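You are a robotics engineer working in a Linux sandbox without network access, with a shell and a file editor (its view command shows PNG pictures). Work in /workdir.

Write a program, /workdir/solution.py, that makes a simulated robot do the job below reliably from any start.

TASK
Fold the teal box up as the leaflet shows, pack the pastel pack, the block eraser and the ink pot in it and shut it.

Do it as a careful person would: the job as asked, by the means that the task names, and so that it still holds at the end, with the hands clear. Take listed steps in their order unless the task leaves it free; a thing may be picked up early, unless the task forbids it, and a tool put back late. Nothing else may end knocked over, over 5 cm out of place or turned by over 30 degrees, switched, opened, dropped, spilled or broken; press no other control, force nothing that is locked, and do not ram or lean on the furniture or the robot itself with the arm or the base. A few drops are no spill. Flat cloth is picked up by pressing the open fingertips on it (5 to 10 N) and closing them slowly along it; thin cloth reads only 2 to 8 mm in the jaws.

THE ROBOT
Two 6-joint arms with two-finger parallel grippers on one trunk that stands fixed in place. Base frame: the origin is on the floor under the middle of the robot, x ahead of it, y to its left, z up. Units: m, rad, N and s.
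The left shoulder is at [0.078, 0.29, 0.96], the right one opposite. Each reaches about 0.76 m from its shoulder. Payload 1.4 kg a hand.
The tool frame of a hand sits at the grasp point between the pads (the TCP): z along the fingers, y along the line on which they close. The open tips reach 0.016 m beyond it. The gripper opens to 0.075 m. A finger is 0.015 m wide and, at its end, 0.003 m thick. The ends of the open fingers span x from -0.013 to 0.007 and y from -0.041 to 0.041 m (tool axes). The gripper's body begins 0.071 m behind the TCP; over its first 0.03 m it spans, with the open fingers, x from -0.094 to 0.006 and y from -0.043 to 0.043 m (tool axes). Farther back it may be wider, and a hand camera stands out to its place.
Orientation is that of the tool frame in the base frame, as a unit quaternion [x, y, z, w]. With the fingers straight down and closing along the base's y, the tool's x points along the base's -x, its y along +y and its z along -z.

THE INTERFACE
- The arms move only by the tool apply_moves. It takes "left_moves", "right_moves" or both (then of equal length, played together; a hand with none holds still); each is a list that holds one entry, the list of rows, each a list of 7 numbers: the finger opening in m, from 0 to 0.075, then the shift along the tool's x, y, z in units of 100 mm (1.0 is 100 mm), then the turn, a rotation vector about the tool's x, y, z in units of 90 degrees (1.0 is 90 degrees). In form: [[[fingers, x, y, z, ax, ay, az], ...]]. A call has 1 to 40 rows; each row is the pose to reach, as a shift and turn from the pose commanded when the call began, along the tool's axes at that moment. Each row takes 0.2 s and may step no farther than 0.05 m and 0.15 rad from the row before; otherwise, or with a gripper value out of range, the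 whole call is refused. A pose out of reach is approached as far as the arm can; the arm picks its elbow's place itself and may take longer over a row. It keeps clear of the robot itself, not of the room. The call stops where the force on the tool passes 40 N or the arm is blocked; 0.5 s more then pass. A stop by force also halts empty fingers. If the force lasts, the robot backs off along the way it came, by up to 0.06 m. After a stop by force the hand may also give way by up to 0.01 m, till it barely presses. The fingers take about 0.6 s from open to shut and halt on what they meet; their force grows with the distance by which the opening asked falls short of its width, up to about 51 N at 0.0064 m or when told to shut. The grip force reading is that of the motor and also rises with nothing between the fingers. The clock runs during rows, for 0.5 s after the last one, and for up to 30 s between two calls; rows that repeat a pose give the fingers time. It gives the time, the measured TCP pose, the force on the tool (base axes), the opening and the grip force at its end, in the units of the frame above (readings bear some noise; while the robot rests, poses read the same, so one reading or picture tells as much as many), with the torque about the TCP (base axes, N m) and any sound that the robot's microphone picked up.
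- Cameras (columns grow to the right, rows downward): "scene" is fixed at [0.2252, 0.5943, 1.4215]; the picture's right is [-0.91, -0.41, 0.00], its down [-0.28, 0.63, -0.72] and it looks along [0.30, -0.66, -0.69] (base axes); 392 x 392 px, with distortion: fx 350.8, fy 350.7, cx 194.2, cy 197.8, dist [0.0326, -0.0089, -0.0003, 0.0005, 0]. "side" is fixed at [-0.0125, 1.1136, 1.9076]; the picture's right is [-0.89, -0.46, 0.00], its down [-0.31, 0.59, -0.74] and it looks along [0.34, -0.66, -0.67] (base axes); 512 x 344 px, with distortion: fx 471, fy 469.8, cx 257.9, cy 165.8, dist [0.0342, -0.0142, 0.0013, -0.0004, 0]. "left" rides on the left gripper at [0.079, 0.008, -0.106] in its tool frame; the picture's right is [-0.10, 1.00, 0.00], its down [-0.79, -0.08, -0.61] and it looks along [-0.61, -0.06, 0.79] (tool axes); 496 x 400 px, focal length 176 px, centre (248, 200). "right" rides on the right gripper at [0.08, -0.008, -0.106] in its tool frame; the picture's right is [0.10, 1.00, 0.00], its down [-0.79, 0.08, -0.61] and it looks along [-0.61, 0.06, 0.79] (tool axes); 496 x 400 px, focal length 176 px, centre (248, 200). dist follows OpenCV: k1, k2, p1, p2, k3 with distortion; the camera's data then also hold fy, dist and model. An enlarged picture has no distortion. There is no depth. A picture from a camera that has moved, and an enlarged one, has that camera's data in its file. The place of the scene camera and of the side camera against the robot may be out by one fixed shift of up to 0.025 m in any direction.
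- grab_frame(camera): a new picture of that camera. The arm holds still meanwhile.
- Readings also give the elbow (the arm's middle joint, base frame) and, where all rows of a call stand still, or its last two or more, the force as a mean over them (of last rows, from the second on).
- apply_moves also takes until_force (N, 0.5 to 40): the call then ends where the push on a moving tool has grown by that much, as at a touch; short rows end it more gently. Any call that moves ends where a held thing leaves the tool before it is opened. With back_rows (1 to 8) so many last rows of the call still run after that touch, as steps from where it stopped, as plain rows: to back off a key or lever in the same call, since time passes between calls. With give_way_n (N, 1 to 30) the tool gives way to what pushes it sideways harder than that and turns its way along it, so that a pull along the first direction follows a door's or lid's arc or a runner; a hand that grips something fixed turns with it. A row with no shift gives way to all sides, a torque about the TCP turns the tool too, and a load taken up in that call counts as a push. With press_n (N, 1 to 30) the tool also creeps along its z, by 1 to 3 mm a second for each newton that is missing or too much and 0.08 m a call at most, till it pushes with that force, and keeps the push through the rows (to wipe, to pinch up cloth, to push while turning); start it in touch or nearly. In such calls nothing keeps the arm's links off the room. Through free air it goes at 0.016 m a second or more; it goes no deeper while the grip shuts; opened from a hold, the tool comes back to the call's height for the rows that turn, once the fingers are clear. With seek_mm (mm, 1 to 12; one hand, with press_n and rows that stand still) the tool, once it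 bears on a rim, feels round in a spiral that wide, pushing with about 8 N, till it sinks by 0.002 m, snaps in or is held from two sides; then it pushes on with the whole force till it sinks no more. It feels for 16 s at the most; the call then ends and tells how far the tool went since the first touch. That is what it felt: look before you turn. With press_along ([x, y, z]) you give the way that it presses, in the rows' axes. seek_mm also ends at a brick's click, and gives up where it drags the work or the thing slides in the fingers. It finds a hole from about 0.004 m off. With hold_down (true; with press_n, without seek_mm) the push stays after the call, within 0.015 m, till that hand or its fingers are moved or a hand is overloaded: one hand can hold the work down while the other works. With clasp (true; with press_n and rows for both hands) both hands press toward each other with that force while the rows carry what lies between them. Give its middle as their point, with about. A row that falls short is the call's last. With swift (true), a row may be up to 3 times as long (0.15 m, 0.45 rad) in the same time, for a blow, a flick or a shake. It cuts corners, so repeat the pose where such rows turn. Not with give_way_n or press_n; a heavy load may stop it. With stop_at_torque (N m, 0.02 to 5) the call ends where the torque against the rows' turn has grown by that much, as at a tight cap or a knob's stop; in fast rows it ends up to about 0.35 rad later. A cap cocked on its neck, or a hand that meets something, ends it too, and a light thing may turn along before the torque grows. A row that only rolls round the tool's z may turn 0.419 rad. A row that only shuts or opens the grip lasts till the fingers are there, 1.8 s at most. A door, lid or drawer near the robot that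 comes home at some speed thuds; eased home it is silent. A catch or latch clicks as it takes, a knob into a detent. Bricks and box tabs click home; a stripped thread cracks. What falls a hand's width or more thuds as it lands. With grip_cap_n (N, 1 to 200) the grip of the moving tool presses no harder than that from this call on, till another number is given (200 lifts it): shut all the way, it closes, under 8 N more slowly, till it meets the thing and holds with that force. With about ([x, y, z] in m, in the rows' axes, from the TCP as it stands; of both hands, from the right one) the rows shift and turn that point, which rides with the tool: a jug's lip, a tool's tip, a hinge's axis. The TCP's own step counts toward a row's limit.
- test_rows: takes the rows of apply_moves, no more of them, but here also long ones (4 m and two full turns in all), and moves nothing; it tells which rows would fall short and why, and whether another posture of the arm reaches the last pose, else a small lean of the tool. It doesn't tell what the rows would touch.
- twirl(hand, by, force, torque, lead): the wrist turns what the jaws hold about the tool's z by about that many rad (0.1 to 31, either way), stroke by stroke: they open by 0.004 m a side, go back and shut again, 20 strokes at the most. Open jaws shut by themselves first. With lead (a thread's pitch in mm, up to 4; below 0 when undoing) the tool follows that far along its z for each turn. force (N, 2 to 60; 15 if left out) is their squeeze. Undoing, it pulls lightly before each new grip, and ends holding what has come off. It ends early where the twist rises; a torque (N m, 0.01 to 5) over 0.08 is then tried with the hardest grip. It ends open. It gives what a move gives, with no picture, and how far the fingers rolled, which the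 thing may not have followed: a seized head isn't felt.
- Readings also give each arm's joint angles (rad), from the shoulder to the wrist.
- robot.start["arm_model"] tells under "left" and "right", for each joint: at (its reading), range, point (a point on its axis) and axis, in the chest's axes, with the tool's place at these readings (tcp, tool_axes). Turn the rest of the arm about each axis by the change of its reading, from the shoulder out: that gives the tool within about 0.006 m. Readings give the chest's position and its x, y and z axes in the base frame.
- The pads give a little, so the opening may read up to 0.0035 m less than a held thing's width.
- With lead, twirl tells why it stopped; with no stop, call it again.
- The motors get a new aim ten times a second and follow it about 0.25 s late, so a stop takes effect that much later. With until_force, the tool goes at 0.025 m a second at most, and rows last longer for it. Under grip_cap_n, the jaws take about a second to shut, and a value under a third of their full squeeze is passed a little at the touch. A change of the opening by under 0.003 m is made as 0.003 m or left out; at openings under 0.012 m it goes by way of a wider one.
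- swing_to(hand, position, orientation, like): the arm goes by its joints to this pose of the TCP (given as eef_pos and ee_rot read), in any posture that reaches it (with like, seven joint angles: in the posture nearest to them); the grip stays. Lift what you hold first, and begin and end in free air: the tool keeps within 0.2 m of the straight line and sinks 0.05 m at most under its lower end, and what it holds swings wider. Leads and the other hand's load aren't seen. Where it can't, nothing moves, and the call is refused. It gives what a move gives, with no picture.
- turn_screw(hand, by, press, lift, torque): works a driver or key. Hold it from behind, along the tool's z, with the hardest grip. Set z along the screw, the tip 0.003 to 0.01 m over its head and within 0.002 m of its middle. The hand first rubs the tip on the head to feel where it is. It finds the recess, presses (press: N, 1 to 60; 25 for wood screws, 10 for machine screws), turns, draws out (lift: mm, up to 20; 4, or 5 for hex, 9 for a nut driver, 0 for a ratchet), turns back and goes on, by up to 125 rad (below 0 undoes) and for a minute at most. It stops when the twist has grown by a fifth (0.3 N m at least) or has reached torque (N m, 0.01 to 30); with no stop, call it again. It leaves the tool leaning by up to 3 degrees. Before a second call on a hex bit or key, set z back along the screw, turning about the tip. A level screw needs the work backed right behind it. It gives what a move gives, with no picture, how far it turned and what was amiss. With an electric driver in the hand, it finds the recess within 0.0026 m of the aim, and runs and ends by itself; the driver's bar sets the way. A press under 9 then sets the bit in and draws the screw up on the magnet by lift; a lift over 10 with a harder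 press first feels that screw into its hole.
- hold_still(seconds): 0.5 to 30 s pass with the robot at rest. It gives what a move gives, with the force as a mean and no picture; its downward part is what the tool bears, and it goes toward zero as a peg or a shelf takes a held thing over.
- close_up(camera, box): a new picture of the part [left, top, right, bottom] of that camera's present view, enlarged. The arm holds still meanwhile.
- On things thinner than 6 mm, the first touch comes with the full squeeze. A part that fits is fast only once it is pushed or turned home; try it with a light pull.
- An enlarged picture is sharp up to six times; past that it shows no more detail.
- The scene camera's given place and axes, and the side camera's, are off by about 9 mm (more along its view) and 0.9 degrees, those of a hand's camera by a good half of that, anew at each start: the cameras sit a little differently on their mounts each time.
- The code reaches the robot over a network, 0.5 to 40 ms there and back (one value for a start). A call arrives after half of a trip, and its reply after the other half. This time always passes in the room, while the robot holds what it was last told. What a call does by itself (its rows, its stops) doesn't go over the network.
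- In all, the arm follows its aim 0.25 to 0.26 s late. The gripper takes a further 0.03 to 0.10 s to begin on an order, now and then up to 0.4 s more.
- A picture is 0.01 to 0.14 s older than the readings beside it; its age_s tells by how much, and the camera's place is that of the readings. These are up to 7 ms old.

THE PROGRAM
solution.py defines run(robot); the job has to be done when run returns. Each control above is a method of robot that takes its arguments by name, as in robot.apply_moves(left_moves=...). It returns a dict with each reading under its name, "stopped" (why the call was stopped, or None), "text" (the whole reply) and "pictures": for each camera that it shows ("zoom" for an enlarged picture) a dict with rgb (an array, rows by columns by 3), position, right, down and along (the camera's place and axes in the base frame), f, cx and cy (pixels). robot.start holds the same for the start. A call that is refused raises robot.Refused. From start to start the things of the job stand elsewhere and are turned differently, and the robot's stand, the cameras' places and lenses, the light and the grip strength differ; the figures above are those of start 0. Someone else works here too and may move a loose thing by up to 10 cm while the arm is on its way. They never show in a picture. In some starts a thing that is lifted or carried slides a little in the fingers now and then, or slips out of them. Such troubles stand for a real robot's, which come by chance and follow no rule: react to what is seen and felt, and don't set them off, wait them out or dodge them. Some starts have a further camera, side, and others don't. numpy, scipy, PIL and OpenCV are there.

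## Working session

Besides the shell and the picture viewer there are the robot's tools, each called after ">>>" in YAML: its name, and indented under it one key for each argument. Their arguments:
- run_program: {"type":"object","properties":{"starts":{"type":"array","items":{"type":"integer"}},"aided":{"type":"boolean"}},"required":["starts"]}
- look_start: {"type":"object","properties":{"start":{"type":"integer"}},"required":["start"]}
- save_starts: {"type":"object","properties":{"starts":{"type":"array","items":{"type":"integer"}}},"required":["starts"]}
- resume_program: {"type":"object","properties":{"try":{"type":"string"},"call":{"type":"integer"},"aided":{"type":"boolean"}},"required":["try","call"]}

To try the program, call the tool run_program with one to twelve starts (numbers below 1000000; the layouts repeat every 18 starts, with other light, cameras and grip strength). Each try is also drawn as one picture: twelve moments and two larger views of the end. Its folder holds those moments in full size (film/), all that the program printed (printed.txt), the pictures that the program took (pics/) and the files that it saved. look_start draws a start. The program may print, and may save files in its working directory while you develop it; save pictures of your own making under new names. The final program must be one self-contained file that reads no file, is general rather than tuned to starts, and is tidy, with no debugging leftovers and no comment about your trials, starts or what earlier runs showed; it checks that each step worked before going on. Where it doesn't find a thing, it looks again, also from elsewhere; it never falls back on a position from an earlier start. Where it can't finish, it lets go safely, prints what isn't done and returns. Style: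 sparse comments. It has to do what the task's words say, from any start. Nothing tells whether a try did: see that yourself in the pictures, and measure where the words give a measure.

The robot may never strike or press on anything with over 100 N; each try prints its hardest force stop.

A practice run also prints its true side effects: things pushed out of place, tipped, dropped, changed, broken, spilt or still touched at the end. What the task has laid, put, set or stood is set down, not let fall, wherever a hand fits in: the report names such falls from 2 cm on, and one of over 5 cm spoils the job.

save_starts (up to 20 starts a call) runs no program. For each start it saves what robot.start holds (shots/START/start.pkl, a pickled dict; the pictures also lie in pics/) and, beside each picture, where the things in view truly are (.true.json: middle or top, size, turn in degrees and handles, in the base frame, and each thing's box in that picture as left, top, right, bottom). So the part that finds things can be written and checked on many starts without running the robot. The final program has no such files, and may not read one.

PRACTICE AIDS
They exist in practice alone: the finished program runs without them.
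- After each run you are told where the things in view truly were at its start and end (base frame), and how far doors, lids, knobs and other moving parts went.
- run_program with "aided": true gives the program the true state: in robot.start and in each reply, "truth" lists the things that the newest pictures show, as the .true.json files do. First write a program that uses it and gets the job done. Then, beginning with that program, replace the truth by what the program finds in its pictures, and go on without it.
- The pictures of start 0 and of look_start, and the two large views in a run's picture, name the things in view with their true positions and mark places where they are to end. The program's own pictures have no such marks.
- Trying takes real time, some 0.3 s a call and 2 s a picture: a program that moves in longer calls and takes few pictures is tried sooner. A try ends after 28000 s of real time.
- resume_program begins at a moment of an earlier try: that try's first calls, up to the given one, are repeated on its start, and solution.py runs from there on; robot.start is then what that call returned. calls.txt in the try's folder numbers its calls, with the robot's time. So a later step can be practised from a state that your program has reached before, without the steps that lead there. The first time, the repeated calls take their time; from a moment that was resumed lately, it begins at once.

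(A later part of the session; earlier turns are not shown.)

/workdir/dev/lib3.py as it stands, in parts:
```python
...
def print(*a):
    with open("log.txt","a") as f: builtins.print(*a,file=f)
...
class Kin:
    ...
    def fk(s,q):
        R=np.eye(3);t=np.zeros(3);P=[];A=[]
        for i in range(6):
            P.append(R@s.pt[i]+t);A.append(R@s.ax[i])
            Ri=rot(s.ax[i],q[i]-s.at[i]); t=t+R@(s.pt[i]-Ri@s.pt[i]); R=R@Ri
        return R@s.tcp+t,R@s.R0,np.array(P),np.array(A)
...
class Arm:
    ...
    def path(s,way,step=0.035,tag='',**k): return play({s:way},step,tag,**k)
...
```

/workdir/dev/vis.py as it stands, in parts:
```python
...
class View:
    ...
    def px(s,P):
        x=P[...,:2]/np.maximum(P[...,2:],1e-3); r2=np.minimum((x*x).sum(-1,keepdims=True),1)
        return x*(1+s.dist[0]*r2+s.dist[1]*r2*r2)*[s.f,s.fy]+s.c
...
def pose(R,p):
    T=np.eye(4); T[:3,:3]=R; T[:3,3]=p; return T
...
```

```bash
cd /workdir && cat > tmp/v4.py <<'EOF'
import sys,pickle; sys.path.insert(0,'dev')
from vis import *
from scipy.optimize import least_squares
np.set_printoptions(precision=1,suppress=True,linewidth=200)
out=pickle.load(open('tmp/cal.pkl','rb'))
for (s,h),(K,X,rows) in out.items():
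    qs=np.array([r[0] for r in rows]); S=np.zeros_like(qs)
    for k in range(1,len(qs)): S[k]=np.clip(S[k-1]+(qs[k]-qs[k-1])/0.012,-1,1)
    n=len(rows)-(2 if (s,h) in((0,'left'),(15,'left'),(17,'left'),(17,'right')) else 0)
    def pred(x,q,sg):
        p,R,P,A=K.fk(q); g=np.array([0,0,-1.])
        tau=(np.cross(A,p-0.08*R[:,2]-P)@g)
        p,R,_,_=K.fk(q+x[:6]+tau*np.r_[0,x[12],x[13],x[14],x[14],0]-sg*x[15:21]); return pose(R,p)@X@pose(Rot.from_rotvec(x[9:12]).as_matrix(),x[6:9])
    def err(x):
        o=[]
        for (q,Tt,C,i),sg in zip(rows,S):
            Pd=pred(x,q,sg); tip=np.linalg.inv(X)@[0,0,0.016,1]
            o.append(np.r_[(C@tip-Pd@tip)[:3]*1e3,np.degrees(Rot.from_matrix(C[:3,:3]@Pd[:3,:3].T).as_rotvec())])
        return np.array(o)
    sd=np.r_[[0.05]*6,[0.004]*3,[0.008]*3,[0.05,0.05,0.3],[0.01]*6]
    r=least_squares(lambda x:np.r_[(err(x)[:n]/[1,1,1,.4,.4,.4]).ravel(),x/sd],np.zeros(21),loss='soft_l1')
    x=r.x; print(s,h,'dq deg',np.degrees(x[:6]),'cam mm',x[6:9]*1e3,'deg',np.degrees(x[9:12]),'sag',x[12:15]*100,'lash',np.degrees(x[15:]))
    e=err(x); print(' rms',np.sqrt((e[:n]**2).mean(0)))
    if s==17: print(np.c_[e,S])
EOF
sed -i 's/np.set_printoptions(precision=1/import lib3; np.set_printoptions(precision=1/' tmp/v4.py; python tmp/v4.py
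```

```text
0 left dq deg [ 1.  -1.8  3.5 -5.1  0.2  0.3] cam mm [-5.1 -2.3 -7.8] deg [0.1 0.  0.1] sag [-0.6 -1.1 10.1] lash [ 0.1  0.1  0.2 -0.3  0.6  0.1]
 rms [1.6 2.2 1.8 0.6 0.5 0.2]
0 right dq deg [-0.1  0.7 -0.3  0.5  0.9  0.1] cam mm [-4.4  4.5  7.3] deg [ 0.  -0.2 -0. ] sag [-4.4  6.8  5.1] lash [ 0.2 -0.1  0.3  0.   0.5  0.2]
 rms [3.3 1.2 1.5 0.5 0.4 0.2]
15 left dq deg [-0.3  0.9 -1.1  1.6  0.2  0.6] cam mm [-0.7  2.5 -1.4] deg [-0.1  0.3  0.2] sag [-1.2  1.5 16.6] lash [ 0.3  0.1 -0.   0.  -0.3  0. ]
 rms [1.1 2.  1.  0.5 0.3 0.2]
15 right dq deg [ 0.   0.9  0.9 -1.4 -0.7 -3.5] cam mm [4.1 1.5 8.8] deg [ 0.2 -0.1 -0.3] sag [-3.5  0.2 18.2] lash [-0.  -0.1  0.3 -0.1 -0.1  0. ]
 rms [0.9 1.3 1.9 0.4 0.5 0.3]
17 left dq deg [-1.1  1.2 -1.3  1.7 -1.4 -1.5] cam mm [-2.4  1.7 -0.4] deg [0.3 0.  0.1] sag [-1.5  4.  12.9] lash [ 0.3  0.  -0.1 -0.  -0.3  0.1]
 rms [1.2 4.  1.1 0.5 0.3 0.3]
[[ 1.4  6.   0.  -0.4  0.3 -0.   0.   0.   0.   0.   0.   0. ]
 [ 1.3  5.7 -0.  -0.4  0.3 -0.   0.  -0.  -0.  -0.   0.   0. ]
 [-0.2 -0.5 -0.5 -1.2 -0.2 -0.6  1.  -1.   1.  -1.   1.  -0.2]
 [-1.4 -0.8 -0.4 -0.2 -0.2  0.2 -1.   1.  -1.  -1.  -1.  -1. ]
 [-0.2  1.7  2.6  0.7  0.1  0.3 -1.   1.   1.   1.  -1.  -1. ]
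 [ 0.7 -3.1 -0.1 -0.2  0.9  0.  -1.   1.   1.  -1.  -1.  -1. ]
 [ 0.8  0.8 -1.4 -0.3 -0.2 -0.3  1.  -1.  -1.   1.   1.  -1. ]
 [ 1.5  1.3  0.4  0.6 -0.  -0.1 -1.  -1.   1.   1.  -1.   1. ]
 [ 2.9  9.8 -2.  -0.3 -0.1 -0.6  1.   1.   1.  -1.   1.  -1. ]
 [ 0.1 -2.8  0.5 -0.   0.1  0.2 -1.   1.  -1.  -1.  -1.   1. ]
 [-0.5 -0.4  0.6  0.2  0.3 -0.2  1.  -1.   1.   1.  -1.   1. ]
 [-0.2 -0.7  1.4  0.3  0.2 -0.1  0.9  1.   1.  -1.  -1.   1. ]
 [ 3.8 -2.4  5.  -0.3 -0.6 -0.1  1.   1.   1.  -1.  -0.6  1. ]
 [ 7.8 -5.7  8.3 -0.9 -1.4 -0.2  0.4  1.   1.  -0.3 -0.3  0.8]]
17 right dq deg [ 0.2 -1.1  2.5 -3.1 -0.4  5.1] cam mm [-5.2  3.8  1.2] deg [-0.5  0.   0.2] sag [ 3.1  0.1 -1.5] lash [ 0.   0.   0.2 -0.4  0.3  0.2]
 rms [1.1 1.9 1.3 0.5 0.3 0.1]
[[ 1.9 -0.7 -0.1  0.9 -0.2  0.   0.   0.   0.   0.   0.   0. ]
 [-1.2  0.8  2.6 -0.6  0.  -0.1  1.   1.  -1.  -1.   1.   1. ]
 [-1.2 -3.6  0.7 -0.1  0.2 -0.  -1.   1.   1.  -1.  -1.  -1. ]
 [ 0.7 -0.3  0.2  0.2 -0.1  0.2 -1.  -1.   1.  -1.  -1.  -1. ]
 [-1.3 -3.5 -1.7  0.8 -0.6 -0.1  1.   1.  -1.   1.   1.  -1. ]
 [-0.7 -1.6 -1.8  0.1 -0.5 -0.1 -1.  -1.   1.  -1.  -1.   1. ]
 [ 1.   0.8 -0.8 -0.3  0.1 -0.3  1.   1.  -1.  -1.   1.  -1. ]
 [-0.4  0.6  0.3 -0.  -0.   0.  -1.  -1.   1.  -1.  -1.   1. ]
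 [ 0.1  1.1  0.4 -0.  -0.1  0.  -1.   1.   1.  -1.  -1.   1. ]
 [ 5.4  5.5  5.1  1.4 -0.7 -0.3 -0.9  1.   1.  -1.  -1.   1. ]
 [ 5.6 -0.4  2.3  0.3 -0.5 -0.6 -0.7  0.9  0.6 -1.  -1.   1. ]]
```

```bash
cd /workdir && cat >> dev/vis.py <<'EOF'
def fingertips(view,guess,reach):
    grey=cv2.GaussianBlur(view.rgb.astype('f4').max(2),(0,0),0.5); out=[]
    for u in guess:
        k=4; n=int(reach)
        patch=cv2.resize(cv2.getRectSubPix(grey,(2*n,2*n),tuple(map(float,u))),None,fx=k,fy=k,interpolation=cv2.INTER_CUBIC)
        dark=np.percentile(patch[-n*k//2:],12); light=np.median(patch[:n*k//2])
        if light<1.35*dark+10: return None
        count,label,stats,_=cv2.connectedComponentsWithStats((patch<dark+min(0.5*(light-dark),45)).astype('u1'))
        low=np.bincount(label[-1],minlength=count); low[0]=0
        ys,xs=np.nonzero(label==low.argmax())
        if low.max()==0 or ys.min()<2: return None
        top=ys<ys.min()+n*k*0.08
        out.append(u+(np.array([xs[top].mean(),ys.min()-0.5])+0.5)/k-n)
    return np.array(out)
EOF
cat > tmp/v5.py <<'EOF'
import sys,pickle; sys.path.insert(0,'dev')
from vis import *
from scipy.optimize import least_squares
np.set_printoptions(precision=1,suppress=True,linewidth=200)
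ims=[];A=[]
for s in range(18):
    st=pickle.load(open(f'shots/{s}/start.pkl','rb'))
    for h in('left','right'):
        v=View(st['pictures'][h]); X=np.linalg.inv(pose(Rot.from_quat(st[h+'_ee_rot']).as_matrix(),st[h+'_eef_pos']))@pose(v.R,v.p)
        tips=np.array([[0.006,-0.0388,0.016],[0.006,0.0388,0.016]])
        pr=lambda d: v.px((tips-X[:3,3]-d)@X[:3,:3])
        g=pr(0); u=fingertips(v,g,22)
        if u is None: print(s,h,'none'); continue
        r=least_squares(lambda d:(pr(d)-u).ravel(),np.zeros(3)); A.append(r.x*1e3)
        print(s,h,X[:3,3]*1e3,round(v.f,1),r.x*1e3,'res %.2f'%np.abs(r.fun).max())
        im=cv2.resize(v.rgb[160:220,180:320,::-1].copy(),None,fx=2.2,fy=2.2,interpolation=cv2.INTER_CUBIC)
        for p in u: cv2.circle(im,tuple(np.round((p+.5-[180,160])*2.2-.5).astype(int).tolist()),1,(0,0,255),-1)
        ims.append(im)
print(np.mean(A,0),np.median(A,0),np.std(A,0))
while len(ims)%6: ims.append(ims[0]*0)
cv2.imwrite('tmp/a.png',np.vstack([np.hstack(ims[i:i+6]) for i in range(0,len(ims),6)]))
EOF
python tmp/v5.py
```

```text
0 left [  79.3    7.4 -106.2] 176.3 [ 4.2 -5.1  3.5] res 0.17
0 right [  78.4   -7.2 -107.2] 176.3 [-7.8 -5.   4.6] res 0.16
1 left [  79.5    7.7 -106.3] 176.3 [-4.7 -4.7 12. ] res 0.35
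1 right [  78.8   -6.9 -107.4] 176.3 [2.9 4.2 1. ] res 0.07
2 left [  79.6    8.2 -106.2] 176.3 [ 5.  -1.9  1.1] res 0.15
2 right [  81.1   -7.3 -107.4] 176.3 [ 3.3  0.3 -0.6] res 0.37
3 left [  79.7    8.3 -106.3] 176.3 [ 5.3  0.5 -4.7] res 0.48
3 right [  80.9   -7.9 -107.4] 176.3 [-4.9  8.2  6.2] res 0.16
4 left [  79.3    7.8 -106.2] 176.3 [-3.8  0.1  7.5] res 0.40
4 right [  79.8   -6.3 -107.8] 176.3 [-8.5 -4.1  5.7] res 0.00
5 left [  79.     7.5 -106.3] 176.3 [ 3.9 -2.6 -4.7] res 0.71
5 right [  78.7   -7.1 -107.1] 176.3 [ 6.  -1.3 -3.6] res 0.26
6 left [  79.4    7.7 -106.6] 176.3 [-9.1 -1.  10.4] res 0.26
6 right [  78.2   -8.6 -107.2] 176.3 [ 8.4  1.  -6. ] res 0.42
7 left [  79.7    8.1 -106.2] 176.3 [ 0.6  4.  -0.2] res 0.09
7 right [  81.    -8.4 -107.7] 176.3 [ 1.  -0.9  0.2] res 0.47
8 left [  79.1    8.1 -106.3] 176.3 [-4.  -7.6  2. ] res 0.18
8 right [  80.7   -6.9 -107.3] 176.3 [ 2.5 -5.2  0.6] res 0.16
9 left [  79.5    7.6 -106.3] 176.3 [-1.2 -3.4  9.9] res 0.05
9 right [  78.2   -8.4 -107.6] 176.3 [-1.5  1.4 -0.5] res 0.69
10 left [  79.1    7.7 -106.2] 176.3 [-0.2 -1.3  9.2] res 0.01
10 right [  79.7   -6.  -107.9] 176.3 [-2.6 -4.7  0.8] res 0.47
11 left [  79.2    7.7 -106. ] 176.3 [-2.9 -1.7 -1.3] res 0.22
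11 right [  79.9   -6.1 -107.2] 176.3 [-4.  -0.3  5.9] res 0.42
12 left [  79.6    7.8 -106.6] 176.3 [-8.7 -4.2  8.7] res 0.03
12 right [  78.7   -9.2 -107.6] 176.3 [ 5.3  0.1 -4.4] res 0.23
13 left [  79.8    7.8 -106.1] 176.3 [ 1.5 -1.1  1.3] res 0.09
13 right [  78.6   -8.6 -107.3] 176.3 [-5.   5.1  6.9] res 0.58
14 left [  79.3    8.5 -106.6] 176.3 [-3.6 -2.7 -0.5] res 0.37
14 right [  80.9   -7.5 -107.8] 176.3 [-10.7   0.6  10. ] res 0.22
15 left [  78.9    8.  -106.3] 176.3 [-0.1 -0.7 -0.8] res 0.12
15 right [  80.5   -6.6 -107.5] 176.3 [-9.1  1.7 11.7] res 0.75
16 left [  81.     8.2 -105.2] 176.3 [-7.3 -7.6 -1.6] res 0.02
16 right [  80.7   -9.  -107.4] 176.3 [-1.8 -2.1  4.4] res 0.36
17 left [  79.5    8.2 -106.4] 176.3 [ 1.4 -2.5  1.5] res 0.02
17 right [  80.8   -8.3 -107.1] 176.3 [-7. -2.  7.] res 0.48
[-1.6 -1.3  2.9] [-1.7 -1.3  1.4] [5.  3.3 5. ]
```

View /workdir/tmp/a.png

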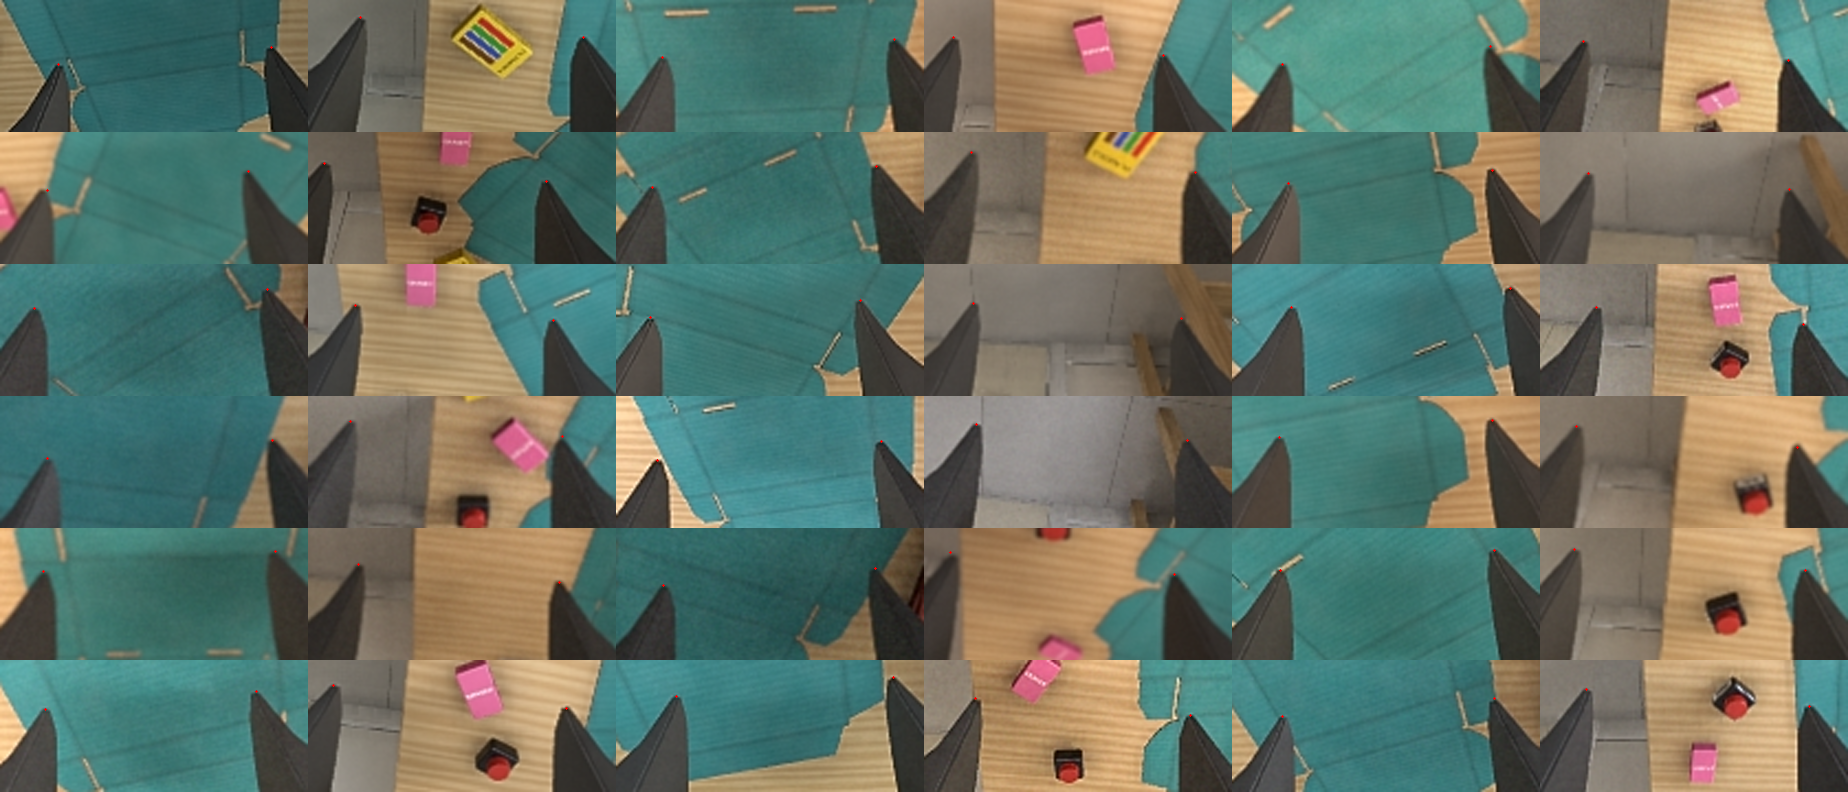

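```bash
cd /workdir && cat > tmp/v6.py <<'EOF'
import sys,pickle,json,glob; sys.path.insert(0,'dev')
from vis import *
from scipy.optimize import least_squares
np.set_printoptions(precision=1,suppress=True,linewidth=200)
out=pickle.load(open('tmp/cal.pkl','rb'))
for Y in (0.0388,0.0395):
  for (s,h),(K,X,rows) in out.items():
    st=pickle.load(open(f'shots/{s}/start.pkl','rb')); v=View(st['pictures'][h])
    tips=np.array([[0.006,-Y,0.016],[0.006,Y,0.016]])
    pr=lambda d: v.px((tips-X[:3,3]-d)@X[:3,:3])
    u=fingertips(v,pr(0),22); d=least_squares(lambda d:(pr(d)-u).ravel(),np.zeros(3)).x
    X2=X.copy(); X2[:3,3]+=d
    zs=[]
    for q,Tt,C,i in rows[-3:]:
        Tr=C@np.linalg.inv(X2); c=np.array([[0.006,0,0.016,1],[-0.005,0,0.016,1]])@Tr.T
        zs.append((c[:,2].min()-0.743)*1e3)
    print(Y,s,h,d*1e3,np.array(zs))
EOF
python tmp/v6.py
```

```text
0.0388 0 left [ 4.235 -5.077  3.476] [7.223 1.837 1.847]
0.0388 0 right [-7.829 -4.959  4.616] [58.469 60.946 41.355]
0.0388 15 left [-0.053 -0.656 -0.776] [2.461 2.13  2.113]
0.0388 15 right [-9.058  1.655 11.667] [41.382 27.115 71.66 ]
0.0388 17 left [ 1.418 -2.487  1.53 ] [2.304 1.772 1.77 ]
0.0388 17 right [-7.037 -2.006  7.002] [3.636 2.568 2.641]
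0.0395 0 left [ 5.618 -5.033  1.354] [5.707 0.336 0.344]
0.0395 0 right [-6.594 -5.188  2.542] [56.364 58.896 39.271]
0.0395 15 left [ 1.248 -0.545 -2.969] [0.687 0.359 0.341]
0.0395 15 right [-7.861  1.561  9.614] [39.497 25.585 69.649]
0.0395 17 left [ 2.829 -2.384 -0.555] [0.628 0.102 0.097]
0.0395 17 right [-5.812 -2.22   4.894] [2.038 0.979 1.045]
```

```bash
cd /workdir
python tmp/top.py
```

```text
(no output)
```

View /workdir/tmp/a.png

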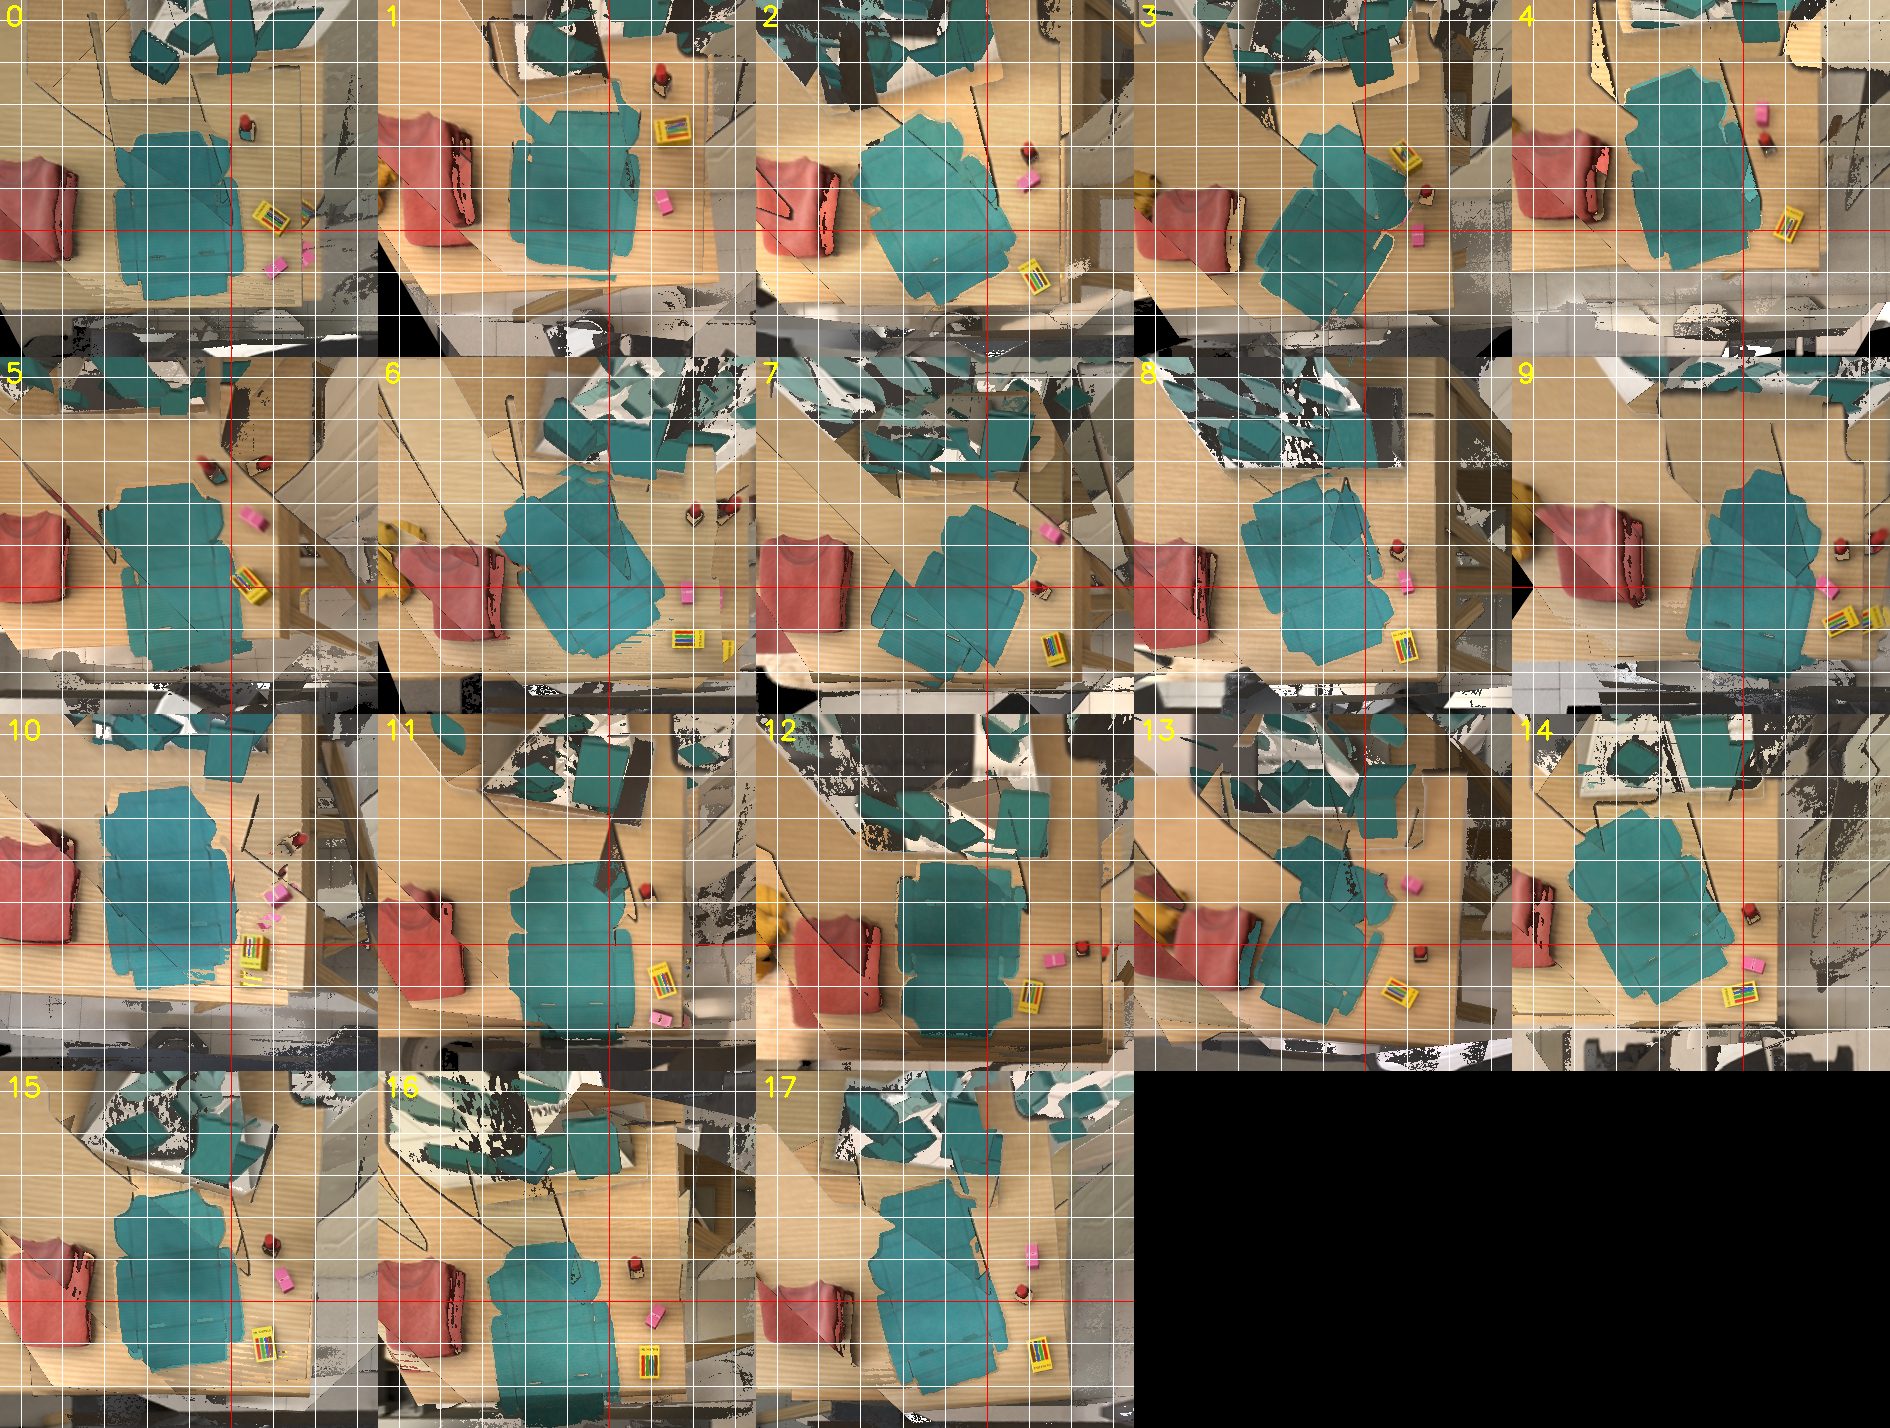

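```bash
cd /workdir && grep -rh ">>" runs/*/log.txt runs/*/printed.txt 2>/dev/null | sed 's/[0-9.]\+/N/g' | sort | uniq -c | sort -rn | cut -c1-330 | head -20; head -c 1500 runs/017_start4/printed.txt; cat runs/017_start4/log.txt 2>/dev/null | head -5; python - <<'EOF'
import pickle
d=pickle.load(open('/workdir/shots/0/start.pkl','rb'))
print(d.keys()); print(d['arm_model']['left'])
EOF
```

```text
     13    >> left hand out of reach, approached as far as the arm can: row N (row N: the arm would meet the other arm; short by N m and N rad)
     12    >> stops so far: N, the hardest at N N
      4    >> right hand out of reach, approached as far as the arm can: row N (row N: the arm would meet the other arm; short by N m and N rad)
      3    >> stopped in row N (left hand): the force on the tool passed its limit at N N (the readings are from after the stop); the commanded pose is now the measured one
      2    >> stopped in row N (right hand): the force on the tool passed its limit at N N (the readings are from after the stop); the commanded pose is now the measured one
      2    >> right hand out of reach, approached as far as the arm can: row N (row N: the arm would meet the robot's body; short by N m and N rad)
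      1    >> the right forearm leant on something, up to N N
      1    >> left hand out of reach, approached as far as the arm can: row N (row N: the arm would meet the robot's body; short by N m and N rad)
[ 0.26 -0.4   0.7 ]B [ 0.16 -0.4   0.8 ]B [ 0.22 -0.4   0.76]B [0.12 0.   0.87]B
[ 0.26 -0.25  0.7 ]B [ 0.2  -0.25  0.8 ]B [ 0.22 -0.25  0.76]B [0.12 0.   0.87]B
[ 0.26 -0.1   0.7 ]B [ 0.16 -0.1   0.8 ]B [ 0.22 -0.1   0.76]B [ 0.12 -0.1   0.87]B
dict_keys(['stopped', 'text', 't', 'left_eef_pos', 'left_ee_rot', 'left_force', 'left_torque', 'left_opening', 'left_finger_force', 'left_joint angles', 'left_elbow', 'right_eef_pos', 'right_ee_rot', 'right_force', 'right_torque', 'right_opening', 'right_finger_force', 'right_joint angles', 'right_elbow', 'chest position', 'chest axes', 'pictures', 'arm_model'])
{'at': [0.49986, 0.20246, 0.0, 1.47463, 1.46049, 1.58127, 0.48834], 'range': [[-2.58309, 3.01942], [-1.53589, 2.05949], [0.0, 0.0], [0.03491, 3.05433], [-1.53589, 1.53589], [0.03491, 3.10669], [-2.05949, 2.05949]], 'point': [[0.06, 0.3, -0.0409], [0.0775, 0.2904, 0.0], [0.0775, 0.2904, 0.0], [0.1241, 0.265, 0.2586], [0.3435, 0.1451, 0.2923], [0.3785, 0.1261, 0.2185], [0.3441, 0.1453, 0.183]], 'axis': [[0.0, 0.0, -1.0], [0.4793, 0.8777, 0.0], [0.0, 0.0, 0.0], [0.4793, 0.8777, 0.0], [0.4793, 0.8777, 0.0], [0.8777, -0.4793, 0.0041], [-0.0086, -0.0072, 0.9999]], 'slides': [False, False, False, False, False, False, False], 'tcp': [0.3012, 0.1467, 0.0516], 'tool_axes': [[-0.9999, 0.0115, -0.0085], [0.0114, 0.9999, 0.0073], [0.0086, 0.0072, -0.9999]]}
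```

```bash
cd /workdir && ls dev tmp runs | head -150
```

```text
dev:
e1.py
e10.py
e11.py
e12.py
e13.py
e14.py
e15.py
e16.py
e17.py
e2.py
e3.py
e4.py
e5.py
e6.py
e7.py
e8.py
e9.py
lib0.py
lib1.py
lib2.py
lib3.py
mont.py
p2.py
p3.py
prim.py
show.sh
vis.py

runs:
002_start2
003_start0
004_start0
005_start0
006_start0
007_start0
008_start0
009_start0
010_start0
011_start0
012_start0
013_start11
014_start0
014_start15
014_start17
014_start5
015_start0
015_start15
015_start17
015_start7
016_start7
017_start11
017_start16
017_start4
017_start7
017_start8
017_start9
018_start0
018_start13
018_start15
018_start17
019_start0
019_start13
019_start15
019_start17
020_start0
020_start13
020_start15
020_start17
021_start0
021_start13
021_start15
021_start17
022_start0
022_start17
023_start0
023_start15
023_start17

tmp:
a.png
all_left.png
all_right.png
all_scene.png
all_side.png
b.png
cal.pkl
kin.py
prof.py
tab.py
top.py
v1.py
v2.py
v3.py
v4.py
v5.py
v6.py
```

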